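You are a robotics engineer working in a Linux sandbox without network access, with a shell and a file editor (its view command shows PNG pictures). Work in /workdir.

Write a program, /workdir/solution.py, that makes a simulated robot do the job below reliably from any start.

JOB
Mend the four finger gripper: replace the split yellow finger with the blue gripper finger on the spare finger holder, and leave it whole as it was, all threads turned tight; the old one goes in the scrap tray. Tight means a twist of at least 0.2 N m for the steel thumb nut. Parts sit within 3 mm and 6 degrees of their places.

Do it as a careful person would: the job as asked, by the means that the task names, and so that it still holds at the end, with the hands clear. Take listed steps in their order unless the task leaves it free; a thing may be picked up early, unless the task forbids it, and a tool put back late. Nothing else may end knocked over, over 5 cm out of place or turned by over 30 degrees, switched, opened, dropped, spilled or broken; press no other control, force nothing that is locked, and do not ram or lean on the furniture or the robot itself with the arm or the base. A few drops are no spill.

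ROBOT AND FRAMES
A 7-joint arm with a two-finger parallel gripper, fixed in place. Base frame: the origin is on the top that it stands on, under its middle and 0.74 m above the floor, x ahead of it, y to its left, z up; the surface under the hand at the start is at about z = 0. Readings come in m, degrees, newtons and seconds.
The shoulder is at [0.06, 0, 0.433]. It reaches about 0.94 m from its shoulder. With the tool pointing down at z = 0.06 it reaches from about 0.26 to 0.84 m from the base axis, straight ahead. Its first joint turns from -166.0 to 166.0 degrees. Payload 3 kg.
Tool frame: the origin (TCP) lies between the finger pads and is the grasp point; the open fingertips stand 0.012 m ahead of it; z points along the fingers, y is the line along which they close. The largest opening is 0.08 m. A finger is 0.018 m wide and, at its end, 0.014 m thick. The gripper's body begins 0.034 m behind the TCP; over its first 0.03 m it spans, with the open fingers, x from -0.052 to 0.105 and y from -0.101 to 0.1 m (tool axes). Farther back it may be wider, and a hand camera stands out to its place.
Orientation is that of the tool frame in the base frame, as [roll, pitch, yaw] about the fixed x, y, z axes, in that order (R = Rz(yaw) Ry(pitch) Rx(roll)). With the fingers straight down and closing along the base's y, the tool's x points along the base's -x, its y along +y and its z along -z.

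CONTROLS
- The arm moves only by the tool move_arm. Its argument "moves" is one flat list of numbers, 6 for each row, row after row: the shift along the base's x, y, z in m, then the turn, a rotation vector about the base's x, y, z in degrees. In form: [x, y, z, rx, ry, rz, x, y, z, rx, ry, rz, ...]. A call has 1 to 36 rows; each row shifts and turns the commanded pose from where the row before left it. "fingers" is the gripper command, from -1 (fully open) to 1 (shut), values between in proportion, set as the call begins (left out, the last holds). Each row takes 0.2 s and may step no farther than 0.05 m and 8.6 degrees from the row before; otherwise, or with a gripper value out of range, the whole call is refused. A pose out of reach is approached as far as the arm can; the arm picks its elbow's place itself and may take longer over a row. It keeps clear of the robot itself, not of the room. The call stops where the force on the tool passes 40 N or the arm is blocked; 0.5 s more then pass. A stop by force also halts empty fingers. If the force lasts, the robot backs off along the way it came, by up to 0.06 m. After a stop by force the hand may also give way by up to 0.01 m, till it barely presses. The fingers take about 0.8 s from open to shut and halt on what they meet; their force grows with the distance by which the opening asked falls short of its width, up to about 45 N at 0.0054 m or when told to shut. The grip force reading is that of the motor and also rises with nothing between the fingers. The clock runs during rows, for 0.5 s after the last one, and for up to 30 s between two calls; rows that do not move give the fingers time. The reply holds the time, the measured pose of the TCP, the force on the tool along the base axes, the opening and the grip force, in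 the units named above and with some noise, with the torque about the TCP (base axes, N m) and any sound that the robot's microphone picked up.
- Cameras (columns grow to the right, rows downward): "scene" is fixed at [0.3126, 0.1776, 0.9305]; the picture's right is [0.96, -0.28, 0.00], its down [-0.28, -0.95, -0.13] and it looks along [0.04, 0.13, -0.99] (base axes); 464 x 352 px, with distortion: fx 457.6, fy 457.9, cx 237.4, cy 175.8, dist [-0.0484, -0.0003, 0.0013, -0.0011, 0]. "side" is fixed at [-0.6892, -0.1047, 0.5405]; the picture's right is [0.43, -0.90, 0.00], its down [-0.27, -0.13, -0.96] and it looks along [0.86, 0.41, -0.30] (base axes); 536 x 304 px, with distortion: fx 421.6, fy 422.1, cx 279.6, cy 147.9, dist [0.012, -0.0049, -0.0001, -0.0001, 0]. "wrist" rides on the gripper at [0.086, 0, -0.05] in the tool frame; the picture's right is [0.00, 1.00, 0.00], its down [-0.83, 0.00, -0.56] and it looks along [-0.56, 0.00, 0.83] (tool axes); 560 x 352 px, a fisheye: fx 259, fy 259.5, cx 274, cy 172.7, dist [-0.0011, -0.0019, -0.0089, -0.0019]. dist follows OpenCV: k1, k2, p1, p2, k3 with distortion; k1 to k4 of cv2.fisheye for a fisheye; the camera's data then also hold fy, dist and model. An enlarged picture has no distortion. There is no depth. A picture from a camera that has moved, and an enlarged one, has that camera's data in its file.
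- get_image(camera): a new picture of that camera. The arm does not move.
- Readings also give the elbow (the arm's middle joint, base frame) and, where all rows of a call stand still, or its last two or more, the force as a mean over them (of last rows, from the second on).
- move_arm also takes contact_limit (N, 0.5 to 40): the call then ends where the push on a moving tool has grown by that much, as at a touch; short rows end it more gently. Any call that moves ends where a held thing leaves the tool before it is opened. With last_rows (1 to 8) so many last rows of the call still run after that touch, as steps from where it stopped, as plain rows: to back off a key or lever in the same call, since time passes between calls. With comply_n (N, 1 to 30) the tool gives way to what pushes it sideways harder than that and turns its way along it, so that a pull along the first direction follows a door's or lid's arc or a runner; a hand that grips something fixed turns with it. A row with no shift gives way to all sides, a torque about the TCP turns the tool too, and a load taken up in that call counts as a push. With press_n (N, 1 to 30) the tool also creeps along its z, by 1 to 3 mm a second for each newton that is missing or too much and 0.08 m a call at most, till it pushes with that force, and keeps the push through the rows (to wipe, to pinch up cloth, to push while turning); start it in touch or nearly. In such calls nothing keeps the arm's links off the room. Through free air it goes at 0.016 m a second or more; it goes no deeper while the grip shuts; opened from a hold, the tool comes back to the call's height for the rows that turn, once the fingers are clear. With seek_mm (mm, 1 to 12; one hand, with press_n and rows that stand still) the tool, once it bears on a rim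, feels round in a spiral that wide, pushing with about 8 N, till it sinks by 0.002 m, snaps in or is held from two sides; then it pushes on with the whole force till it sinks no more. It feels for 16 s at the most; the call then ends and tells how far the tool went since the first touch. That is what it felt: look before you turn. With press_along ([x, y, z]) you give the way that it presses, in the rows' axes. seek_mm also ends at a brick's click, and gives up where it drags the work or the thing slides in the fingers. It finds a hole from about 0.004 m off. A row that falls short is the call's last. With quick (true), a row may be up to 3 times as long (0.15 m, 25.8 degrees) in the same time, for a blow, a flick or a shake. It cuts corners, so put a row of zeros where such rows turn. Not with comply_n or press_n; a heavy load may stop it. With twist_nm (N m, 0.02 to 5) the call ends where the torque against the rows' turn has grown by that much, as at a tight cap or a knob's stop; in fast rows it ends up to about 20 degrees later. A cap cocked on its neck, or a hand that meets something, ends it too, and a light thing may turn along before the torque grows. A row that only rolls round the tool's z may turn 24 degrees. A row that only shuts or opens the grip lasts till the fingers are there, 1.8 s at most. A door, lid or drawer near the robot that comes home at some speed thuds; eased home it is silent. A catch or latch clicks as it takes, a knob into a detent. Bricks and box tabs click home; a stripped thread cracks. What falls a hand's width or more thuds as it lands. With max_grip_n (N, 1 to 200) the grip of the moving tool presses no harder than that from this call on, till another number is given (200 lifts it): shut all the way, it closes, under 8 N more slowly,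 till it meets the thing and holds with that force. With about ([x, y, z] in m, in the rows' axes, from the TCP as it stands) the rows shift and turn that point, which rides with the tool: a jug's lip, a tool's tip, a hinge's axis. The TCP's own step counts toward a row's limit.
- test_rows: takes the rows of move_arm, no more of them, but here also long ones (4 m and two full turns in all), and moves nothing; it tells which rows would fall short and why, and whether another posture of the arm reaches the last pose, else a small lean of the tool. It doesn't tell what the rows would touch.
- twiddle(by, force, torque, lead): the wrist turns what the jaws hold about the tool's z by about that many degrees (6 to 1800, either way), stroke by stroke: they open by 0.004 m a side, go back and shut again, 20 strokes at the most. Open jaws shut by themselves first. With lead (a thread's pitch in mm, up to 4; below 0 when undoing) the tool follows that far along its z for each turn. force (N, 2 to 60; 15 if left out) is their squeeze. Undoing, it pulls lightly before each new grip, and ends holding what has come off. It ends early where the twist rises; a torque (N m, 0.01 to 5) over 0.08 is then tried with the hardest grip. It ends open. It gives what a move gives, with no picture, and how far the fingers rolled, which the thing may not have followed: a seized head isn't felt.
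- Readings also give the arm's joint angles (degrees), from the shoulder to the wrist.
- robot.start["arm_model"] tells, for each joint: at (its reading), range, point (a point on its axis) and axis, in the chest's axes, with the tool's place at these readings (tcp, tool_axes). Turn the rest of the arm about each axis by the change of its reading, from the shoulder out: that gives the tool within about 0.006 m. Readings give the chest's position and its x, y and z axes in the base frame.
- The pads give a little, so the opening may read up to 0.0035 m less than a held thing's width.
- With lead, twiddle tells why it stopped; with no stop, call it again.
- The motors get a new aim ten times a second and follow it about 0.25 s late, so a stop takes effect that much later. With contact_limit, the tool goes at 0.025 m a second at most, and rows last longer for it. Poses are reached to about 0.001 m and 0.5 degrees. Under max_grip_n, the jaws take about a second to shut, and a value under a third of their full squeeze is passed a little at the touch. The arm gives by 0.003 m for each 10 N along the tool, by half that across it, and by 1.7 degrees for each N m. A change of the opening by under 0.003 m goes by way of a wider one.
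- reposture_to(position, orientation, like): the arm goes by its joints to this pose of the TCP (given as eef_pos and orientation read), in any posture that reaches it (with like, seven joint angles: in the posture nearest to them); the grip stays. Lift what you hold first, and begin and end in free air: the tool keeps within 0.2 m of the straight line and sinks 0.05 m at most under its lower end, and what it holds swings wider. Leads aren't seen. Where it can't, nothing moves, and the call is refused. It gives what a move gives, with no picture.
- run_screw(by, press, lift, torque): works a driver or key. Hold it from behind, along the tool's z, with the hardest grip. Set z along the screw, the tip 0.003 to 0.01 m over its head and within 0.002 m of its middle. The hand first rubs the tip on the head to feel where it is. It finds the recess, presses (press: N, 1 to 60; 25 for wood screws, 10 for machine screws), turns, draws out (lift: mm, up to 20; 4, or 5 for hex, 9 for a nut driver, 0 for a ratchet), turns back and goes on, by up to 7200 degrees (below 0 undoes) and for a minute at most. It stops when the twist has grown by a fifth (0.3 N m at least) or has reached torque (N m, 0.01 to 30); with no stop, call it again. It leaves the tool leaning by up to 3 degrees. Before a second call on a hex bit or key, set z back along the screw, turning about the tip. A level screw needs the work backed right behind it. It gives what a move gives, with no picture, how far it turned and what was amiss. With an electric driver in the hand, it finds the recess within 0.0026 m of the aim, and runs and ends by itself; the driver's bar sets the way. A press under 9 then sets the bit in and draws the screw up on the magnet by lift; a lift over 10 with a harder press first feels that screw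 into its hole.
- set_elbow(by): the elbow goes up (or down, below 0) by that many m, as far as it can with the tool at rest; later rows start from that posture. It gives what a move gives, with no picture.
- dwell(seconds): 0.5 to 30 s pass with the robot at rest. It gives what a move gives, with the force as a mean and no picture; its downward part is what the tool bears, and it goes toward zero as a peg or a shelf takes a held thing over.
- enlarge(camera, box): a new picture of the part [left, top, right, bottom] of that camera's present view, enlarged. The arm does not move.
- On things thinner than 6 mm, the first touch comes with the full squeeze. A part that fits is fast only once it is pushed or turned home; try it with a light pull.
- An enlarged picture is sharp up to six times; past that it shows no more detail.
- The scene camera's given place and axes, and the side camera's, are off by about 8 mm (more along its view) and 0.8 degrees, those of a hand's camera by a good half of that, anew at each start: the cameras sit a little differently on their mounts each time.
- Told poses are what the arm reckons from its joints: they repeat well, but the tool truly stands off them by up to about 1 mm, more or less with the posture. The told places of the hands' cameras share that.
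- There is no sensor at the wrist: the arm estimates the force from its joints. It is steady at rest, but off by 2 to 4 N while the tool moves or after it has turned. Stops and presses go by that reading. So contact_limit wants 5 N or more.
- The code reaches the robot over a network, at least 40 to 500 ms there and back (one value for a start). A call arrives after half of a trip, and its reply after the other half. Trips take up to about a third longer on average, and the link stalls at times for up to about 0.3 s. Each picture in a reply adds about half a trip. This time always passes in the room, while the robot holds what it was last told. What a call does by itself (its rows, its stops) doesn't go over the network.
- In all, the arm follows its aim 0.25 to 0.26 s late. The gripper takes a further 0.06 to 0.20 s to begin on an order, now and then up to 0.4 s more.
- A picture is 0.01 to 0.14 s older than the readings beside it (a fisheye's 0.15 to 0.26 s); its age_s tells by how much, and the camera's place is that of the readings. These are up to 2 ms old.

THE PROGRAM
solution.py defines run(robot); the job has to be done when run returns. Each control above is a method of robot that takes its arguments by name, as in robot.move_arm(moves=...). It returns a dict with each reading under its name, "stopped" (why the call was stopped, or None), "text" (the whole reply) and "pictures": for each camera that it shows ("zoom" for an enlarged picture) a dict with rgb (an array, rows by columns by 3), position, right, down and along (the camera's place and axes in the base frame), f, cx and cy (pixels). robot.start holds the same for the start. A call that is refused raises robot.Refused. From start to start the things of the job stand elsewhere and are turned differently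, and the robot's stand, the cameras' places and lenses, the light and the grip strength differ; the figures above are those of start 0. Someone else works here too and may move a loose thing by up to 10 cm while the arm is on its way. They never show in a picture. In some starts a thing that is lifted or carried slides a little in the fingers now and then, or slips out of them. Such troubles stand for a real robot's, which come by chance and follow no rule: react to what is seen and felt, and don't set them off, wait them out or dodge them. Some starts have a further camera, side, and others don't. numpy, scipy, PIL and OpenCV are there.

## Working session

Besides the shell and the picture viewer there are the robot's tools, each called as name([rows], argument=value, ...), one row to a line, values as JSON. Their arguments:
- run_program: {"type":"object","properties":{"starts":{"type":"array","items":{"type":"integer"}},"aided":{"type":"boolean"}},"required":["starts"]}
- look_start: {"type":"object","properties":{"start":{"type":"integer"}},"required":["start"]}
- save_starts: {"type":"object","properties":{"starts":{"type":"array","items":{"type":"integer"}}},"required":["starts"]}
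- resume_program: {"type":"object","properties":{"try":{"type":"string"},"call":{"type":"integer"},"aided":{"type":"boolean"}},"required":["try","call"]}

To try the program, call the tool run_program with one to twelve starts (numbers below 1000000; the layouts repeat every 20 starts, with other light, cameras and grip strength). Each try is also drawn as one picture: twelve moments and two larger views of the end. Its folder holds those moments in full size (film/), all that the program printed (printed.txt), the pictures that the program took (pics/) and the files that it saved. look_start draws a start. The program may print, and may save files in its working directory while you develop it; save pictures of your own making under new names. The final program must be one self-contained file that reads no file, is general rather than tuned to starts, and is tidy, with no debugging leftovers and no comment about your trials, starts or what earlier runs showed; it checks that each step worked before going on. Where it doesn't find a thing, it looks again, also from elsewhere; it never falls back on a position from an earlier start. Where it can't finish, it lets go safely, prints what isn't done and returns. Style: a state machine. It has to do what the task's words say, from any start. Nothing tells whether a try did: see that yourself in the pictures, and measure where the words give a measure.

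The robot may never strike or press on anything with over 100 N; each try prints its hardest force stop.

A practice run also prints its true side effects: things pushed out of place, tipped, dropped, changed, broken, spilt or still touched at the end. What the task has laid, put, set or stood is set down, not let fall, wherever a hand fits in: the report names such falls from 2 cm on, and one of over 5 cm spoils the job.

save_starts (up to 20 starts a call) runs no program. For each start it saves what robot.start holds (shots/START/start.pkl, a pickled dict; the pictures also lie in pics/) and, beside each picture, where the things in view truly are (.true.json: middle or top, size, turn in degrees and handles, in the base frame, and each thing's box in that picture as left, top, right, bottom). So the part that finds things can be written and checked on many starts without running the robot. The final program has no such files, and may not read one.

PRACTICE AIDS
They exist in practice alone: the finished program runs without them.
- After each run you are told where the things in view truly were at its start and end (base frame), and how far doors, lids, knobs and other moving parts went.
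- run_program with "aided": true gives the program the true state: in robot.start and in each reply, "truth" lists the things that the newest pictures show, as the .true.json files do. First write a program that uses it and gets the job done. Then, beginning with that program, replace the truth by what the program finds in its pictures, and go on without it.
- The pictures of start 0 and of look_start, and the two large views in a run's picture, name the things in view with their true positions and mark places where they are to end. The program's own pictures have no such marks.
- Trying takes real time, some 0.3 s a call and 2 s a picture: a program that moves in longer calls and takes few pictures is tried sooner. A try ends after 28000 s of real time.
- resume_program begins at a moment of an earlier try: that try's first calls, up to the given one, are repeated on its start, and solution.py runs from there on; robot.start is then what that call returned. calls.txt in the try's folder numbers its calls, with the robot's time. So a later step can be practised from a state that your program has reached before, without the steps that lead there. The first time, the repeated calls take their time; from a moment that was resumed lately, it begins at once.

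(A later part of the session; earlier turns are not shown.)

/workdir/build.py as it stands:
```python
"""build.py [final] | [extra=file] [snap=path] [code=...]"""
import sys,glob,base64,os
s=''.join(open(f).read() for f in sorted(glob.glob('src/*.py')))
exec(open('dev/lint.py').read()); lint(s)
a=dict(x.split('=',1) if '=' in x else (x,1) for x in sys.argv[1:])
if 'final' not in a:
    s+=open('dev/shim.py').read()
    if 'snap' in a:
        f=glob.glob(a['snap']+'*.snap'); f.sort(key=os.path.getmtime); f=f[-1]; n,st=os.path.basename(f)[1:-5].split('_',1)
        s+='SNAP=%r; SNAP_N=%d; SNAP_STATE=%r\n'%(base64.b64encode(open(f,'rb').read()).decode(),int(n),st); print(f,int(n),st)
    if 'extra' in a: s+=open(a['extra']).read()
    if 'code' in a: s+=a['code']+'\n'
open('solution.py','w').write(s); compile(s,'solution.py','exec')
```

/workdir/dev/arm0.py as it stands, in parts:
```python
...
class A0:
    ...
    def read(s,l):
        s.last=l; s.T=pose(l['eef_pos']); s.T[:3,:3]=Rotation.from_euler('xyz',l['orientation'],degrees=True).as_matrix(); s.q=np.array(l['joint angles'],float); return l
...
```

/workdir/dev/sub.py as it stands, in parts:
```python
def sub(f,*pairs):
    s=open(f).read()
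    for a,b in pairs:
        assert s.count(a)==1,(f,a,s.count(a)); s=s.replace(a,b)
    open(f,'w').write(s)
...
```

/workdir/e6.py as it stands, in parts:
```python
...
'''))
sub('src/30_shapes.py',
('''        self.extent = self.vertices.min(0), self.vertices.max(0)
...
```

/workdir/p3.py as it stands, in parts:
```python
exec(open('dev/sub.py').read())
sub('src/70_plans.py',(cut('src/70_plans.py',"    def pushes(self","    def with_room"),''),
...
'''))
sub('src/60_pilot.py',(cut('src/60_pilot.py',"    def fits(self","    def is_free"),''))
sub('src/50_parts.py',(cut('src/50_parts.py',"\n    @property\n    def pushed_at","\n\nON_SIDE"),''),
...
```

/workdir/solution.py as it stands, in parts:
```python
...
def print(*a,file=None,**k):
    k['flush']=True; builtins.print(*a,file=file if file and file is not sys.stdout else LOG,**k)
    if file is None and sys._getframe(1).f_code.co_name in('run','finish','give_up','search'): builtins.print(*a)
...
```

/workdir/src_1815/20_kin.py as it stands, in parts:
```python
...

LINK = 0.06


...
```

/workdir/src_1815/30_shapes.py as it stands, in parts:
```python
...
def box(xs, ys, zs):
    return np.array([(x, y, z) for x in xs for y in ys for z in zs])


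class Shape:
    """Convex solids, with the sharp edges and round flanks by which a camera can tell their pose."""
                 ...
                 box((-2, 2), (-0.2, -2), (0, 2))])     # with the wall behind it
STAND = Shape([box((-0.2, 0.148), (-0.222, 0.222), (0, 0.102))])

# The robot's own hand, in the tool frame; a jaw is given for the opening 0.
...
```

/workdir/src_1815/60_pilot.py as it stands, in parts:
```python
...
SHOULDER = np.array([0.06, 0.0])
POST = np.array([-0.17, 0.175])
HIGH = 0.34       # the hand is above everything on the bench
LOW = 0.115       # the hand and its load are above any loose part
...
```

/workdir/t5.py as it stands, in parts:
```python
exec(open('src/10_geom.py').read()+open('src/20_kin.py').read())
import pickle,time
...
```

```bash
cd /workdir && cat src/65_eyes.py src/70_plans.py
```

```text
# ---------------------------------------------------------------- seeing the parts

class Eyes:
    """Keeps the places of the parts up to date, with the wrist camera."""

    def __init__(self, arm, pilot):
        self.arm, self.pilot = arm, pilot
        self.base = self.table_shade = self.map = None

    def overview(self, point, turn=0.0):
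        """A wide view from high above the point, or from the nearest place that the arm reaches."""
        if (leaflet := self.pilot.leaflet) is not None:
            point = point + leaflet[:3, 1] * max(0, 0.06 - apply(inverse(leaflet), point)[1])
        outward = point[:2] - SHOULDER
        point = np.r_[SHOULDER + unit(outward) * np.clip(np.linalg.norm(outward), 0.33, 0.62), 0]
        self.pilot.go([(abs(extra) / 90, self.arm.facing(point, heading(-outward) + turn + extra, 25, 0.45), ())
                       for extra in (0, 40, -40, 90, -90, 180)])
        return self.arm.look()

    def find_base(self):
        """Rough pose of the gripper and its split finger's slot, as the wrist camera sees them from above."""
        robot = self.arm.robot
        views = [View(picture) for picture in robot.start["pictures"].values()]
        ahead = heading(robot.start["eef_pos"])
        for turn in (0, 20, -20, None):
            score, base, _ = max(map(find_gripper, views), key=HEAD)
            if score > 0.55:
                view = self.overview(base[:3, 3])
                score, base, split = find_gripper(view)
                if score > 0.7:
                    return base, split, view
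            if turn is not None:
                views = [self.overview(apply(yawed(ahead + turn), (0.5, 0, 0))), View(robot.get_image(camera="scene")["pictures"]["scene"])]
        raise Trouble("the gripper to be mended is nowhere to be seen")

    def map_bench(self, base, first):
        """Finds the table's shade, its bare places and the leaflet."""
        views = [first] + [self.overview(apply(base, (x, y, 0)), turn) for x, y, turn in
                           ((0.16, 0.08, -25), (0.1, -0.05, 20), (-0.12, -0.04, 0), (-0.1, 0.1, -25))]
        ring = apply(base, level(np.vstack([circle(radius, count=90) for radius in (0.12, 0.14, 0.16)]), 0))
        shades = np.vstack([sample(view.shades, view.project(ring)) for view in views])
        company = (np.linalg.norm(shades[:, None] - shades[None], axis=2) < 0.04)
        self.table_shade = np.median(shades[company[company.sum(1).argmax()]], 0)
        self.chart(base, views, 0.025)
        return views

    def chart(self, base, views, margin):
        self.map = TableMap(base)
        for view in views:
            self.map.add(view, colours(view, self.table_shade)["table"])
        self.pilot.leaflet = self.map.leaflet() @ pose((0, margin, 0))
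        self.pilot.wall = base @ yawed(0 if base[:3, 1] @ self.pilot.leaflet[:3, 1] > 0 else 180) @ pose((0, -0.375, 0))

    def calibrate(self, base, group, earlier):
        """Exact pose of the gripper, and with it the true mount of the wrist camera, from views of the group all round.

        The earlier views and the map are corrected to match.
        """
        views, centre = [], apply(base, (0, 0, 0.08))
        for lean in (35, 0, 20, 5):
            self.pilot.go_to_see(centre, 0.22, (lean,), views)
            views.append(self.arm.look())
        for _ in range(3):
            base = reconcile(group, base, views)
            if min(fit(group, base, [view], (0.0001, 0.0001, 0, 0, 0, 0))[1] for view in views) > 0.62:
                mount = inverse(self.arm.tool) @ views[-1].frame
                for view in earlier:
                    view.frame = view.frame @ inverse(self.arm.mount) @ mount
                self.base, self.arm.mount = base, mount
                return self.chart(base, earlier, 0.005)
        raise Trouble("the gripper does not look as it should")

    def riders(self, view):
        """The jaws and what they hold."""
        return view.screens + ([(self.pilot.held.shape, self.arm.tool @ self.pilot.grasp)] if self.pilot.held else [])

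    def matcher(self, view, part):
        """The part's colour in the view, leaving out where something else may hide it or be taken for it."""
        masks, scale = colours(view, self.table_shade), view.scale(self.base[:3, 3] + BODY_Z * UP)
        known = [other for other in self.pilot.parts if other is not part and other is not self.pilot.held and not other.lost]
        alike = [(other.shape, other.place) for other in known if other.shape in (part.shape, FINGER)
                 or other.kind.colour == part.kind.colour and other.kind is not RETAINER]
        colour, skip = masks[part.kind.colour], view.paint(alike + self.riders(view), 1 + 0.002 * scale)
        if part.kind.colour == "blue":
            skip |= view.paint([(PORT, self.base)], 2)
        if part.kind.colour == "plain":
            plate = view.paint([(PLATE, other.place) for other in known if other.kind is RETAINER])
            skip |= (view.paint([(BODY, self.base)], 2) | ~self.map.top(view)) & ~plate
            skip |= grown(plate, 2) & grown(~plate, 2) | grown(masks["red"], 2) & ~masks["red"]
            colour = np.where(plate, (colour | masks["table"]) & highlights(view, 0.035 * scale), colour)
        return Match(view, part.shape, colour, skip)

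    def watch(self, view):
        """Marks those loose parts as lost in whose place the view shows bare table. True if all are still there."""
        table = colours(view, self.table_shade)["table"] & ~view.paint(self.riders(view), 3)
        self.map.add(view, table)
        for part in self.pilot.parts:
            if not part.lost and part is not self.pilot.held and part.shape.bottom(part.place) < 0.02:
                if view.shows(view.project(part.shape.middle(part.place)), 10):
                    inside = ~grown(~view.paint(coloured(part.shape, part.place)), 2)
                    part.lost = inside.sum() > 20 and table[inside].mean() > 0.35
        return not self.pilot.missing()

    def resting(self, part, pixels):
        """All poses in which the part could rest with its middle at these pixels, each in its view."""
        places = []
        for support, (rest, period) in product((0.0, TRAY_FLOOR, 0.008, BODY_Z, 0.08), part.kind.rests):
            height = support + part.shape.middle(rest)[2] - part.shape.bottom(rest)
            middle = np.mean([view.spot(pixel, height) for view, pixel in pixels], 0)
            if abs(self.support_under(part, middle) - support) < 0.002 and STAND.gap(middle[None]) > 0:
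                turned = [yawed(yaw) @ rest for yaw in np.arange(0, max(period, 1), 15)]
                places += [pose(middle - part.shape.middle(rest)) @ rest for rest in turned]
        return places

    def support_under(self, part, point):
        """Height of what lies beneath the point."""
        tops = [0.0]
        for shape, place in self.pilot.things(part):
            top = {BODY: BODY_Z, PLATE: 0.004, TRAY: TRAY_FLOOR}.get(shape)
            if top and shape.gap(np.r_[apply(inverse(place), point)[:2], top - 0.001][None]) < 0:
                tops.append(place[2, 3] + top)
        return max(tops)

    def sightings(self, view, part):
        """Points at which the view shows a patch like the part, the likeliest first."""
        match, found = self.matcher(view, part), []
        mask = ndimage.binary_opening(match.colour & match.judged) & view.shows(np.dstack(np.indices(view.size[::-1])[::-1]))
        for pixel, area in blobs(mask, 12)[:30]:
            point = view.spot(pixel, 0.02)
            size = np.sqrt(area) / view.scale(point) / part.shape.size
            if 0.12 < size < 1 and np.linalg.norm(point[:2] - SHOULDER) < 0.85 and apply(inverse(self.pilot.leaflet), point)[1] > -0.01:
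                score, place = max(((match(place), place) for place in self.resting(part, [(view, pixel)])), key=HEAD, default=(0, None))
                if score > 0.25:
                    found.append(((0 if part.place is None else apart(place, part.place)) - score, part.shape.middle(place)))
        return [point for _, point in sorted(found, key=HEAD)]

    def examine(self, part, point):
        """Looks at the point from two sides. True if the part lies there, in whatever way; its place is then known."""
        views = []
        for _ in range(2):
            self.pilot.go_to_see(point, 0.17 + part.shape.size / 2, (0, 20, -20), views, part)
            views.append(self.arm.look(point[None], 0.6 * part.shape.size + 0.025))
        score, place = self.recognise(part, point, views)
        if score > 1.0:
            part.place, part.lost = place, False
        return not part.lost

    def recognise(self, part, point, views):
        """Score (up to 2) and pose of the best match of the part's colour and edges near the point."""
        matches, pixels, askew = [self.matcher(view, part) for view in views], [], []
        for match in matches:
            if patches := blobs(ndimage.binary_opening(match.colour & match.judged, iterations=2), 30)[:4]:
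                near = match.view.project(point)
                pixels.append((match.view, max(patches, key=lambda patch: np.sqrt(patch[1]) - np.linalg.norm(patch[0] - near))[0]))
        if part.seat is not None and np.linalg.norm(point[:2] - part.seat[:2, 3]) < 0.04:
            for rise, pitch in product(np.arange(0, part.kind.entry, 0.005), (0,) if part.round else (0, -6, 6, -12, 12)):
                askew.append(raised(part.seat, rise) @ pose(turn=(0, pitch, 0)))
        best = self.best_of(part, askew + (self.resting(part, pixels) if pixels else []), matches)
        for pixel in pixels if best[0] < 1.3 else ():       # in one view the patch may run into something else
            best = max(best, self.best_of(part, self.resting(part, [pixel]), matches), key=HEAD)
        if best[0] < 1.5 and len(pixels) == 2:              # it may lean on something
            guesses = tumble(partial(colour_score, matches), part.shape, crossing(pixels))
            if part.shape in (PLATE, SPACER):
                guesses = [place @ OVERTURNED if tilt_of(place) > 90 else place for place in guesses]
            score, place = self.best_of(part, [place @ yawed(roll) for place in guesses for roll in (0, 90, 180, 270)], matches, True)
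            best = max(best, (score - 0.3, place), key=HEAD)
        return best

    def best_of(self, part, guesses, matches, leaning=False):
        """Score and corrected pose of the best guess. Those that match the colour best are tried, in each stance."""
        scored = sorted(((colour_score(matches, place), place) for place in guesses), key=lambda entry: -entry[0])
        scored = [(score, place) for score, place in scored if score > max(0.15, scored[0][0] - 0.35)]
        stances = [[place for _, place in scored if round(tilt_of(place) / 90) == stance][:7] for stance in range(3)]
        views, best = [match.view for match in matches], (0.0, None)
        for place in sum(stances, []):
            place = climb(partial(colour_score, matches), place, max(0.003, 0.025 * part.shape.size))
            loose = 6 if leaning or part.shape.bottom(place) > 0.02 else 1.5
            for _ in range(3 if leaning else 1):
                place, support = fit([(part.shape, SAME)], place, views, (0.003, 0.003, 0.0005 * loose, loose, loose, 9), self.pilot.things(part))
            best = max(best, (support + colour_score(matches, place), place), key=HEAD)
        return best

    def confirm(self, part, views=None):
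        """Checks a part near its known place, by a close look unless views are given. True if it is there; the place is then corrected."""
        views = views or [self.arm.look(apply(part.place, part.shape.vertices), 0.015)]
        doubt = (0.003, 0.003, 0, 0, 0, 4)
        if part.mounted:
            doubt = (0.0005, 0.0005, 0.003, 0.3, 0.3, 0) if part.round else (0.001, 0.001, 0.002, 1, 1, 2)
        place, support = fit([(part.shape, SAME)], part.place, views, doubt, self.pilot.things(part))
        match = max(self.matcher(view, part)(place) for view in views)
        part.lost = support < 0.35 or support + match < 0.8
        if not part.lost:
            part.place = place
            if part.mounted and part.seated and abs(place[2, 3] - part.seat[2, 3]) < 0.0018:
                part.place = pose(views[0].spot(views[0].project(place[:3, 3]), part.seat[2, 3]) - place[:3, 3]) @ levelled(place)
        return not part.lost

    def look_at_hand(self, *places):
        """A close look at the held part, and at these other places for it."""
        outlines = [apply(place, self.pilot.held.shape.vertices) for place in (self.arm.tool @ self.pilot.grasp, *places)]
        return self.arm.look(np.vstack(outlines), 0.012)

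    def locate_in_hand(self, view):
        """The pose of the held part in the jaws."""
        part, grasp, tool = self.pilot.held, self.pilot.grasp, self.arm.tool
        screens = [(shape, inverse(tool) @ place) for shape, place in self.pilot.things()]
        for doubt, enough in (((0.002, 0.0007, 0.002, 1.5, 4, 2), 0.6), ((0.005, 0.001, 0.006, 3, 14, 4), 0.45)):
            shift, support = fit([(part.shape, grasp)], SAME, [view.relative_to(tool)], doubt, screens)
            if support > enough:
                slide, turn = difference(grasp, shift @ grasp)
                return pose(slide) @ grasp if part.round and np.linalg.norm(turn) < 3.5 else shift @ grasp
        part.lost = True
        raise Trouble(f"the {part.name} does not sit in the jaws as it should")

    def moved_in_hand(self):
        """Whether the held part has slid or turned in the jaws; its pose there is then corrected."""
        grasp = self.locate_in_hand(self.look_at_hand())
        slide, turn = difference(self.pilot.grasp, grasp)
        if moved := np.linalg.norm(slide) > 0.0015 or np.linalg.norm(turn) > 1.3:
            self.pilot.grasp = grasp
        return moved

    def seat_offset(self, view):
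        """By how much this view shows the held part's seat off its known place."""
        part, whole = self.pilot.held, self.pilot.fixtures + [(other.shape, other.seat) for other in self.pilot.parts]
        guides = {FINGER: (BODY,), SPACER: (STUD, PLATE), NUT: (STUD, SPACER)}[part.shape]
        group = [(shape, inverse(part.seat) @ place) for shape, place in whole if shape in guides]
        screens = [(shape, place) for shape, place in self.pilot.things() if shape not in guides] + self.riders(view)
        seat, support = fit(group, part.seat, [view], (0.002, 0.002, 0.0007, 0, 0, 0.7), screens)
        if support < 0.4:
            raise Trouble(f"the seat of the {part.name} does not look as it should")
        return (seat - part.seat)[:3, 3] * (1, 1, 0)


# ---------------------------------------------------------------- choosing grips and places

SLACK = 0.014     # by how much the jaws open wider than a part
SWEEP = 34.0      # degrees that the hand turns a nut to either side


def tip_depth(lean):
    """How far the jaws reach below the grasp point."""
    return 0.012 * np.cos(np.radians(lean)) + 0.009 * abs(np.sin(np.radians(lean)))


class Planner:
    """Lists ways to grip a part and to put it down, each with a cost, the cheapest first."""

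    def __init__(self, pilot, eyes, tray):
        self.pilot, self.eyes, self.tray = pilot, eyes, tray
        self.kept = None        # place on the table that is kept free for the plate

    def keep_room_for(self, plate):
        for _, tool, width in self.grips(plate):
            grasp = inverse(tool) @ plate.place
            for _, place in islice(self.on_table(plate, tool, grasp, width), 20):
                put = place @ inverse(grasp)
                if len(self.pilot.postures_for(raised(put, 0.12), [put])):
                    self.kept = place
                    return

    def inward(self, part):
        """The hand's yaw at a stud: with the camera over the gripper, the palm leans clear of its fingers."""
        return heading(self.eyes.base[:3, 3] - part.seat[:3, 3])

    def above(self, tool, load, least):
        """The pose over `tool`, at least `least` higher, at which hand and load are above all loose parts."""
        lowest = min(points[:, 2].min() for points in self.pilot.hand(tool, 0))
        if load:
            sag = DROOP * apart(tool, tool @ load[1]) * 1.5
            least, lowest = least + sag, min(lowest, load[0].shape.bottom(tool @ load[1]) - sag)
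        return raised(tool, max(least, LOW + 0.004 - lowest))

    def sweep(self, part, tool):
        """The poses that the hand goes through if it turns the part here."""
        at_stud = part.kind is THUMB_NUT and apart(tool, part.seat) < 0.015
        return [tool, spun(tool, SWEEP), spun(tool, -SWEEP), tool] if at_stud else [tool]

    def tightness(self, part, tool, width, *but):
        """The tightest of the hand's poses when it works on the part here; None if there is no room."""
        if part is self.pilot.held:
            tool = raised(tool, 0.003)      # if it has slid in the jaws, they may touch down just before it does
        tight = self.pilot.tightness(tool, width + SLACK, *but)
        for step in along(self.sweep(part, tool)[:3], 1, 5) if tight is not None else ():
            if self.pilot.gap(self.pilot.hand(step, 0)[0], *but) < 0.0035:
                return None
        return tight

    def grips(self, part, limit=np.inf):
        """Cost, tool pose and width of each free grip on the part that costs less than the limit."""
        place, to_turn_over, options = part.place, part.to_turn_over, []
        cloud, lying = apply(place, part.shape.cloud(0.005)), abs(place[2, 2]) <= 0.8
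        usual = self.inward(part) if part.round else heading(SHOULDER - place[:2, 3])
        leans = (-26, -15, 35, 46, 0, 18) if to_turn_over else part.kind.lean + np.arange(-50, 41, 5)
        makeshifts = list(product((0, 15, -15)[:1 + 2 * lying], (False, True)[:2 - part.mounted]))
        for point, closing, width, cost in part.kind.holds:
            centre = apply(place, point)
            bottom = cloud[np.linalg.norm(cloud[:, :2] - centre[:2], axis=1) < 0.02, 2].min()
            if closing is None and not lying:
                yaws = usual + np.arange(0, 360, 180 if part.mounted else 7.5)
            else:
                line = unit(np.cross(place[:3, 2], UP)) if closing is None else place[:3, :3] @ closing
                yaws = heading(line) + np.array((90, -90) if abs(line[2]) < 0.4 else ())
            for (column, yaw), (row, lean), (skew, shallow) in product(enumerate(yaws), enumerate(leans), makeshifts):
                tips = centre[2] - 0.0025 if shallow else bottom + 0.0012
                tool = hand_pose((*centre[:2], max(centre[2] + part.kind.rise * (not to_turn_over), tips + tip_depth(lean))), yaw + skew, lean)
                awkward = abs(wrap(yaw - usual)) / 120 + 4 * (len(yaws) > 2 and column % 4 > 0) + MAKESHIFT * (bool(skew) + 1.1 * shallow)
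                if not to_turn_over:
                    behind = (part.shape.middle(place) - centre)[:2] @ tool[:2, 0] < -0.03
                    awkward += abs(abs(lean) - part.kind.lean) / 10 + 1.5 * (lean < 0) + 2 * behind + 4 * (row % 2)
                options.append((cost + awkward, tool, width + 0.0015 * (skew != 0)))

        def if_free(cost, tool, width):
            tight = self.tightness(part, tool, width, part if to_turn_over else None)
            if tight is not None and len(self.pilot.postures_for(self.above(tool, None, 0.05), self.sweep(part, tool))):
                yield cost + tight, tool, width

        return in_order(sorted((option for option in options if option[0] < limit), key=HEAD), if_free)

    def with_room(self, part, grasp, width, options, gap=0.0, weight=1.0):
        """Those of the options (cost, place) at which the part keeps `gap` from other things and the hand has room."""
        def if_free(cost, place):
            if not gap or self.pilot.gap(apply(raised(place, 0.005), part.shape.cloud(0.005)), part) >= gap:
                if (tight := self.tightness(part, place @ inverse(grasp), width, part)) is not None:
                    yield cost + weight * tight, place

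        return in_order(sorted(options, key=HEAD), if_free)

    def on_seat(self, part, tool, grasp, width):
        if tilt_of(tool @ grasp) > 30:
            return []
        options = [(0.0, part.seat)]
        if part.round:
            turn = self.inward(part) - heading((part.seat @ inverse(grasp))[:3, 0])
            options = [(extra / 180, spun(part.seat, turn + extra)) for extra in (0, 180)]
        return self.with_room(part, grasp, width, options)

    def in_tray(self, part, tool, grasp, width):
        options, held = [], tool @ grasp
        for spin in range(-180, 180, 30):
            place = spun(levelled(held) if tilt_of(held) < 30 else held, spin)
            place = pose(self.tray.place[:3, 3] - part.shape.middle(place)) @ place
            options.append((abs(spin) / 90, raised(place, TRAY_FLOOR - part.shape.bottom(place))))
        return self.with_room(part, grasp, width, options, 0.004)

    def on_table(self, part, tool, grasp, width):
        """Places on the bare table near by. A part that lies wrongly comes to rest one quarter turn nearer to upright.

        If this grip doesn't allow for that, it is moved as it lies, to where there is room for a better one.
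        """
        held = tool @ grasp
        turned = self.turned_over(part, tool, grasp, width) if tilt_of(held) > 30 else None
        rest = self.lowered(part, held if tilt_of(held) > 30 else levelled(held), grasp, width, -0.002) if turned is None else turned
        steps = np.arange(-0.4, 0.41, 0.02)
        spots = apply(self.eyes.base, [(x, y, 0) for x in steps for y in steps]) * (1, 1, 0)
        costs = 7 * np.linalg.norm(spots[:, :2] - held[:2, 3], axis=1)
        costs += 12 * np.maximum(0, 0.12 - np.linalg.norm(spots - self.tray.place[:3, 3], axis=1))
        if turned is None and tilt_of(held) > 30:
            costs += 6 + 100 * np.maximum(0, 0.06 - np.linalg.norm(spots[:, :2] - part.place[:2, 3], axis=1))
        if part.shape is FINGER:
            costs += 30 * np.maximum(0, 0.18 - np.linalg.norm(spots - self.eyes.base[:3, 3], axis=1))
        if part.kind is not RETAINER:
            costs += 8 * np.maximum(0, apply(inverse(self.pilot.leaflet), spots)[:, 1] - 0.12)      # away from the table's edge
            if self.kept is not None:
                beside = (np.abs(apply(inverse(self.kept), spots)[:, :2]) - (0.102, 0.045)).max(1)
                costs += np.interp(beside, (0.035, 0.04, 0.1), (5, 1, 0))
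        options = []
        for spin in (0, 30, -30, 60, -60, 90, -90):
            place = pose((*-rest[:2, 3], 0)) @ spun(rest, spin)
            room = self.eyes.map.room(apply(place, part.shape.vertices[::3]) + spots[:, None]).min(1)
            reach = np.linalg.norm(spots[:, :2] + (place @ inverse(grasp))[:2, 3] - SHOULDER, axis=1)
            total = costs + abs(spin) / 90 + 30 * np.maximum(0, 0.05 - room) + 15 * np.maximum(0, np.abs(reach - 0.5) - 0.12)
            options += [(total[i], pose(spots[i]) @ place) for i in np.flatnonzero((room > 0.012) & (np.abs(reach - 0.52) < 0.24))]
        return self.with_room(part, grasp, width, options, 0.02 if part.kind is RETAINER else 0.029, weight=6.0)

    def lowered(self, part, place, grasp, width, margin):
        """The held part's pose, taken down until it, the palm or, but for the margin, the jaws meet the table."""
        palm, tips = self.pilot.hand(place @ inverse(grasp), width + SLACK)
        return raised(place, -min(part.shape.bottom(place), palm[:, 2].min() - 0.0035, tips[:, 2].min() - margin))

    def turned_over(self, part, tool, grasp, width):
        """The pose just over the table from which the part, let go, settles a quarter turn nearer to upright."""
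        wanted = 90 if tilt_of(tool @ grasp) > 135 else 0
        lean = np.degrees(np.arctan2(tool[2, 0], -tool[2, 2]))
        options = []
        for new_lean in range(-60, 81, 2):
            place = self.lowered(part, tool @ pose(turn=(0, new_lean - lean, 0)) @ grasp, grasp, width, 0.001)
            short, fall = abs(tilt_of(place) - wanted), part.shape.bottom(place)
            if short < (3 if part.shape is FINGER else 20 if wanted == 0 else 14) and fall < 0.007:
                options.append((short + 1500 * fall, place))
        return min(options, key=HEAD, default=(0, None))[1]
```

```bash
cd /workdir && cat src/75_rake.py; cat dev/shim.py
```

```text
# ---------------------------------------------------------------- getting a part out of a nook

def pushed(shape, place, point, shift):
    """Where a part comes to lie if it is pushed at this point: pushed off its middle, it turns as it goes."""
    lever = (point - shape.middle(place)) * (1, 1, 0)
    turn = heading((lever @ lever + (shape.size / 3.5) ** 2, np.cross(lever, shift)[2]))
    return yawed(turn, point + shift) @ pose(-point) @ place


class Raking:
    """Plans how to push a part towards the open with the flange of a finger that the hand holds by its tip.

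    The part must be marked as lost, so that it is not in its own way.
    """

    def __init__(self, planner, part):
        self.planner, self.pilot, self.part = planner, planner.pilot, part
        self.holds = np.unique(np.round([point for point, *_ in part.kind.holds], 2), axis=0)
        self.visited = []       # where the part's holds were before each push

    def crowding(self, holds, around):
        """Cost of how near the most open of the holds is to the points around and to the leaflet, and of having been there before."""
        distances = np.linalg.norm(around[:, None, :2] - holds[:, :2], axis=2)
        wanted = (0.11 - distances[around[:, 2] > 0.04].min(0), 0.045 - distances.min(0), 0.09 - apply(inverse(self.pilot.leaflet), holds)[:, 1])
        again = sum(max(0, 1 - np.linalg.norm(holds - earlier, axis=1).max() / 0.04) for earlier in self.visited)
        return 40 * np.maximum(0, wanted).sum(0).min() + 2 * again

    def pushes(self):
        """Cost, touching point and shift of each push, and where it leaves the part."""
        part, pilot, start = self.part, self.pilot, self.part.place
        cloud = apply(start, part.shape.cloud(0.005))
        around = np.vstack([apply(place, shape.cloud(0.01)) for shape, place in pilot.things()])
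        flat = [other for other in pilot.parts if other.layer and not other.mounted]       # these give way
        hard, soft = (min(0, pilot.gap(cloud + 0.002 * UP, *but)) - 0.001 for but in (flat, ()))
        for hold, way, offset in product(self.visited[-1], level(circle(1.0), 0), (0, 0.009, -0.009)[:1 + 2 * part.round]):
            aim = hold + offset * np.cross(UP, way)
            touch = aim + way * ((cloud - aim)[np.abs(np.cross(way, cloud - aim)[:, 2]) < 0.011] @ way).min()
            slant = abs(way @ start[:3, 2]) * (not part.round)
            for length in (0.015, 0.03, 0.045, 0.06, 0.08):
                place = pushed(part.shape, start, touch, length * way)
                moved, holds = apply(raised(place, 0.002), part.shape.cloud(0.005)), apply(place, self.holds)
                if pilot.gap(moved, *flat) < hard:
                    break
                if self.planner.eyes.map.room(holds).max() > 0.01:
                    risk = 5 * length + 5 * slant * (1 - slant) + 100 * abs(offset) + (pilot.gap(moved) < soft)
                    yield self.crowding(holds, around) + risk, touch, length * way, place

    def is_clear(self, tools):
        """Whether the finger and the hand have room at all these poses."""
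        pilot, (finger, grasp) = self.pilot, self.pilot.load
        return (all(pilot.gap(apply(tool @ grasp, finger.shape.cloud(0.005))) > 0.002 for tool in tools)
                and all(pilot.gap(np.vstack(pilot.hand(tool, pilot.arm.opening))) > 0.003 for tool in tools))

    def strokes(self, cost, touch, shift, place):
        """The tool's first and last pose for the best ways to make this push, with a flat side of the flange ahead."""
        (finger, grasp), part, way, found = self.pilot.load, self.part, unit(shift), []
        height = min(touch[2] - 0.003, part.shape.bottom(part.place) + 0.007)
        for turn, forward, aside in product((0, 90, 180, 270), (0, 18, 32), (0, 18, -18)):
            held = yawed(heading(way), touch - 0.02 * way) @ pose(turn=(aside, forward, 0)) @ yawed(turn)
            first = raised(held, max(0.0025, height) - finger.shape.bottom(held)) @ inverse(grasp)
            last = pose(shift + 0.007 * way) @ first
            if self.is_clear([first, last]) and self.is_clear(along([last, first, raised(first, 0.12)], 0.01, 9)):
                awkward = abs(wrap(heading(first[:3, 0]) - heading(SHOULDER - touch[:2]))) / 180 + forward / 40 + abs(aside) / 25
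                found.append((cost + awkward + folding(first), first, last))
        vain = 2.0 if found and not any(self.planner.grips(replace(part, place=place), MAKESHIFT)) else 0.0
        return [(cost + vain, first, last, place) for cost, first, last in sorted(found, key=HEAD)[:3]]

    def choices(self):
        self.visited.append(apply(self.part.place, self.holds))
        for cost, first, last, place in islice(in_order(sorted(self.pushes(), key=HEAD), self.strokes), 60):
            yield cost, self.planner.above(first, self.pilot.load, 0.05), [first, last], place


# ======== development shim
import pickle, time, base64, traceback, sys
np.set_printoptions(precision=4,suppress=True,linewidth=200)
import builtins
LOG=open('log.txt','w')
def print(*a,file=None,**k):
    k['flush']=True; builtins.print(*a,file=file if file and file is not sys.stdout else LOG,**k)
    if file is None and sys._getframe(1).f_code.co_name in('run','finish','give_up','search'): builtins.print(*a)
class Proxy:
    def __init__(s,r): s.__dict__.update(r=r,n=0,t=0,last=None,pic=0,truth={},log=open('moves.txt','w'))
    def __getattr__(s,k):
        a=getattr(s.r,k)
        if k in('start','Refused'): return a
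        def f(**kw):
            r=a(**kw); s.__dict__['n']+=1
            for t in r.get('truth') or []: pass
            if r.get('truth'): s.__dict__['truth']=r['truth']
            if 't' in r and 'eef_pos' in r:
                s.__dict__['t']=r['t']; s.__dict__['last']=r
                snd=[x for x in r['text'].split('\n') if 'sound' in x or 'hear' in x or 'micro' in x]
                print(s.n,r['t'],k,len(kw.get('moves',[]))//6,{a:b for a,b in kw.items() if a not in('moves','like')},r['eef_pos'],r['orientation'],'F',r['wrist_force'],'T',r['ft_torque'],'op',r['opening'],r['grasp_force'],'j',r['joint angles'],(r['stopped'] or '')[:70],snd or '',file=s.log,flush=True)
                if snd: print('   sound',s.n,snd)
            return r
        return f
def mm(x): return np.round(np.asarray(x)*1000,1)
def show(P): return '%s yaw %.1f tilt %.1f'%(mm(P[:3,3]),heading(P[:3,0]),tilt_of(P))
PX=None; SAVE=[]
_look=Arm.look
def look(self,*a,**k):
    v=_look(self,*a,**k); v.tool=self.tool; v.n=PX.n; v.opening=self.opening
    if KEEP: pickle.dump(dict(v.__dict__,screens=None),open('v%04d.pkl'%PX.n,'wb'))
    return v
Arm.look=look
_fit=fit
def fit(parts,place,views,doubt,screens=(),camera_doubt=(0,0)):
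    P,q=_fit(parts,place,views,doubt,screens,camera_doubt); who=sys._getframe(1).f_code.co_name
    if who not in('recognise','best_of'):
        c=parts[0][1][:3,3] if who=='locate_in_hand' else np.zeros(3)
        quiet=who=='locate_in_hand' and sys._getframe(3).f_code.co_name=='slide' and q>0.7 and np.linalg.norm(apply(P,c)-c)<0.001
        print('   fit',who,[v.n for v in views],'q %.2f'%q,mm(apply(P,c)-apply(place,c)),np.round(difference(place,P)[1],1),file=PX.log if quiet else sys.stdout)
    return P,q
_rec=Eyes.recognise
def rec(self,part,point,views):
    q,P=_rec(self,part,point,views); print('   recognise',part.name,[v.n for v in views],mm(point),'%.2f'%q,P is not None and show(P)); return q,P
Eyes.recognise=rec
_rep=Arm.reposture
def rep(self,goal,j):
    r=_rep(self,goal,j)
    if not r: print('   refused',self.joints.round(),j.round())
    return r
_sw=Pilot.swing_to
def sw(self,j):
    r=_sw(self,j); print('   swing',j.round(),r); return r
Pilot.swing_to=sw
Arm.reposture=rep
_feel=Arm.feel
def feel(self,z,stride,limit=6.0):
    r=_feel(self,z,stride,limit)
    if not r: print('   touch',PX.n,'at',mm(self.tool[:3,3]),'for',mm(z),sys._getframe(1).f_code.co_name)
    return r
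Arm.feel=feel
_stroke=Job.stroke
def stroke(self,m,way,**k):
    r=_stroke(self,m,way,**k)
    if r or k.get('swing',9)<5: print('%s%.2f'%('S' if r else '-',k['twist_nm']),end=' ')
    return r
Job.stroke=stroke
def snapshot(job,name):
    def enc(o):
        if isinstance(o,Shape): return ('G',next(k for k,v in globals().items() if v is o))
        if isinstance(o,Kind): return ('G',next(k for k,v in globals().items() if v is o))
        if isinstance(o,(list,tuple)): return ('L' if isinstance(o,list) else 'T',[enc(x) for x in o])
        if isinstance(o,Proxy): return ('R',)
        if isinstance(o,View): return ('V',None)
        if isinstance(o,TableMap): return ('M',o.base,o.votes.astype(np.float16))
        if isinstance(o,(Job,Arm,Pilot,Eyes,Planner,Part,Kinematics,Raking)):
            if id(o) in seen: return ('S',id(o))
            seen.add(id(o)); return ('O',type(o).__name__,id(o),{k:enc(v) for k,v in o.__dict__.items() if k!='views'})
        if isinstance(o,dict) and 'rgb' in o: return ('V',dict(o,rgb=np.zeros(o['rgb'].shape[:2]+(1,),bool)))
        return ('V',o)
    seen=set(); import zlib; open('s%04d_%s.snap'%(PX.n,name),'wb').write(zlib.compress(pickle.dumps(enc(job))))
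def restore(data):
    import zlib; made={}
    def dec(e):
        k=e[0]
        if k=='G': return globals()[e[1]]
        if k in'LT': return (list if k=='L' else tuple)(dec(x) for x in e[1])
        if k=='R': return PX
        if k=='V': return e[1]
        if k=='M': m=TableMap(e[1]); m.votes=e[2].astype(float); return m
        if k=='S': return made[e[1]]
        o=object.__new__(globals()[e[1]]); made[e[2]]=o
        for a,b in e[3].items(): o.__dict__[a]=dec(b)
        return o
    j=dec(pickle.loads(zlib.decompress(data))); j.views=[]
    if not hasattr(j,'raking'): j.raking=None; j.spare=j.parts[1]
    return j
class Halt(BaseException): pass
def traced(name):
    f=getattr(Job,name)
    def g(self):
        snapshot(self,name)
        p=self.part
        if name not in('choose',): print('[%d t%.0f cpu%.0f] %s %s'%(PX.n,PX.t,time.process_time(),name,(p.name if p and name not in('search','inspect','finish') else '')), ('-> '+show(self.target)) if name in('set_down','insert') else '')
        if HALT(self,name): raise Halt()
        try: return f(self)
        except (Trouble,PX.Refused): raise
        except Exception: traceback.print_exc(file=sys.stdout); raise Halt()
    g.__name__=name; setattr(Job,name,g)
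for n in 'survey choose search reach loosen lift rake carry set_down insert tighten release recover inspect finish give_up'.split(): traced(n)
def run(robot):
    global PX
    PX=Proxy(robot)
    try:
        if SNAP:
            job=restore(base64.b64decode(SNAP)); job.setbacks=0; PX.__dict__['n']=SNAP_N; PATCH(job); job.run(getattr(job,SNAP_STATE))
        else:
            job=Job(PX); job.run(job.survey)
    except Halt: print('halted')
    except Exception: traceback.print_exc(file=sys.stdout)
KEEP=True; SNAP=None
HALT=lambda job,name: False
PATCH=lambda job: None
```

```bash
cd /workdir && cat dev/sub.py && python3 - <<'E'
exec(open('dev/sub.py').read())
import re
def rep(f,a,b):
    s=open(f).read(); assert s.count(a)==1,(f,a); open(f,'w').write(s.replace(a,b))
rep('src/20_kin.py','LINK = 0.06\n','LINK = 0.06       # radius of the arm\'s links\n')
rep('src/60_pilot.py','POST = np.array([-0.17, 0.175])\n','POST = np.array([-0.17, 0.175])     # upright behind the robot\n')
rep('src/30_shapes.py','STAND = Shape([box((-0.2, 0.148), (-0.222, 0.222), (0, 0.102))])\n','STAND = Shape([box((-0.2, 0.148), (-0.222, 0.222), (0, 0.102))])      # the robot\'s own foot, in the base frame\n')
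E
python3 build.py final && wc solution.py && python3 -c "
import solution; print('ok')" && grep -n -i -E "start [0-9]|trial|earlier run|debug|TODO|open\(" solution.py; sed -n 1,60p dry.py
```

```text
def sub(f,*pairs):
    s=open(f).read()
    for a,b in pairs:
        assert s.count(a)==1,(f,a,s.count(a)); s=s.replace(a,b)
    open(f,'w').write(s)
def cut(f,a,b):
    s=open(f).read(); i=s.index(a); return s[i:s.index(b,i)]
unused names []
unused members []
longest line 148
  2080  13691 113409 solution.py
ok
702:        if (value := score(trial := pose(size * step) @ place)) > best:
703:            best, place = value, trial
exec(open('dev/ov.py').read())
import traceback
class Fake:
    class Refused(Exception): pass
    def __init__(s,st):
        s.start=st; s.k=Kinematics(st); s.q=np.array(st['joint angles'],float)[None]; s.T=s.k.forward(s.q)[0][0]; s.op=0.08; s.n=0; s.job=None; s.worst=99; s.reps=0; s.top=0; s.held=[]; s.mingap=9; s.low=set()
    def reply(s,stop=None):
        T=s.k.forward(s.q)[0][0]; s.n+=1
        return dict(eef_pos=T[:3,3],orientation=Rotation.from_matrix(T[:3,:3]).as_euler('xyz',degrees=True),opening=s.op,wrist_force=[0,0,0],ft_torque=[0,0,0],stopped=stop,**{'joint angles':s.q[0]})
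    def move_arm(s,moves,fingers=None,contact_limit=None,twist_nm=None,**kw):
        if fingers is not None: s.op=s.job.width if fingers==1 else 0.04*(1-fingers)
        for r in np.reshape(moves,(-1,6)):
            assert np.linalg.norm(r[:3])<=0.05 and np.linalg.norm(r[3:])<=8.6,r
            N=pose(s.T[:3,3]+r[:3],r[3:])@pose(-s.T[:3,3])@s.T; p=s.job.pilot.held
            if p and contact_limit and r[2]<0:
                P=N@s.job.pilot.grasp
                floor=(p.seat[2,3]+THREAD*(p.kind is THUMB_NUT)) if apart(P,p.seat)<0.01 else P[2,3]-p.shape.bottom(P)+TRAY_FLOOR*(p is s.job.scrap)
                if P[2,3]<floor-0.0005: return s.reply('as was asked')
            s.T=N
            if p and p.round: s.top=max(s.top,N[2,3])
            if np.abs(r).max()>0:
                q,_=s.k.solve(s.q,s.T,3); s.q=np.clip(q,s.k.low-[0,0,0,14,0,0,0],s.k.high); s.worst=min(s.worst,s.k.margin(s.q)[0])
                if s.k.margin(s.q)[0]<2.5: s.low.add((sys._getframe(3).f_code.co_name,s.job.part and s.job.part.name,int(np.argmin(np.minimum(s.q-s.k.low,s.k.high-s.q)))))
        return s.reply()
    def dwell(s,seconds): return s.reply()
    def reposture_to(s,position,orientation,like):
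        s.q=np.array(like)[None]; s.T=s.k.forward(s.q)[0][0]; s.reps+=1
        if s.job.pilot.held and s.job.pilot.held.name not in s.held[-1:]: s.held.append(s.job.pilot.held.name)

        return s.reply()
def world(s):
    st=L(f'shots/{s}/start.pkl'); th=truth(s); B=true_base(s); R=Fake(st); job=Job(R); R.job=job; e=job.eyes; job.arm.note(R.reply()); job.arm.aim=job.arm.tool
    sp=[(k[1],t['yaw']) for k,t in th.items() if k[0]=='blue gripper finger' and k[1][2]<0.06][0]; tr=[(k[1],t['yaw']) for k,t in th.items() if k[0]=='mend scrap'][0]
    lf=[(k[1],t['yaw']) for k,t in th.items() if k[0]=='gripper leaflet']
    LF=yawed(lf[0][1]+180,(*lf[0][0][:2],0))@pose((0,0.0965,0)) if lf else B@pose((0,-0.13,0))
    SP=yawed(sp[1],(*sp[0][:2],0)); TR=yawed(tr[1],(*tr[0][:2],0))
    def map_bench(base,view):
        e.map=TableMap(B); P=e.map.points; Q=apply(inverse(B),P); ok=(Q[...,1]<0.225)&(apply(inverse(LF),P)[...,1]>0)&~((P[...,0]<0.165)&(np.abs(P[...,1])<0.24))
        for T,x,y in((B,.1,.03),(B,.06,.06),(SP,.02,.02),(TR,.08,.06),(B@pose((-.24,.1,0)),.035,.035)): ok&=~(np.abs(apply(inverse(T),P)[...,:2])<(x,y)).all(-1)
        e.map.votes=ok*2.; job.pilot.leaflet=LF; job.pilot.wall=B@pose((0,-0.375,0)); return []
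    def cal(base,g,v): e.base=B
    e.find_base=lambda:(e.overview(B[:3,3]) or B,SLOTS[1],None); e.map_bench=map_bench; e.calibrate=cal; job.arm.look=lambda *a:None
    e.watch=lambda v:True; e.confirm=lambda p:True; e.locate_in_hand=lambda v:job.pilot.grasp; e.seat_offset=lambda v:np.zeros(3)
    job.survey(); job.tray.place,job.tray.lost=TR,False; job.parts[1].place,job.parts[1].lost=SP,False
    def search():
        p=next(p for p in job.parts if p.lost); t=tilt_of(p.place); p.lost=False
        if t<30: P=levelled(p.place)
        else: P=pose(turn=unit(np.cross(p.place[:3,2],UP))*(t-90))@p.place; P[:3,3]=p.place[:3,3]
        p.place=raised(P,-p.shape.bottom(P)); return job.choose
    job.search=search
    def loosen():
        m=job.arm.aim
        for i in range(getattr(job.part,'n',0),6):
            job.stroke(m,1); job.part.n=i+1
            if job.cramped(m): print('cramped',i); return job.release
        job.arm.move(raised(m,THREAD)); job.part.threaded=False; job.part.place=raised(job.part.place,THREAD); return job.lift
    def tighten():
        m=job.arm.aim; job.pilot.held=None; job.part.threaded=True
        for i in range(3):
            job.stroke(m,-1)
```

```bash
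cd /workdir && sed -i 's/score(trial := pose(size \* step) @ place)/score(shifted := pose(size * step) @ place)/; s/best, place = value, trial/best, place = value, shifted/' src/45_finding.py && python3 build.py final && grep -c trial solution.py; cp solution.py final_A.py; cp -r src src_A
```

```text
unused names []
unused members []
longest line 148
0
```

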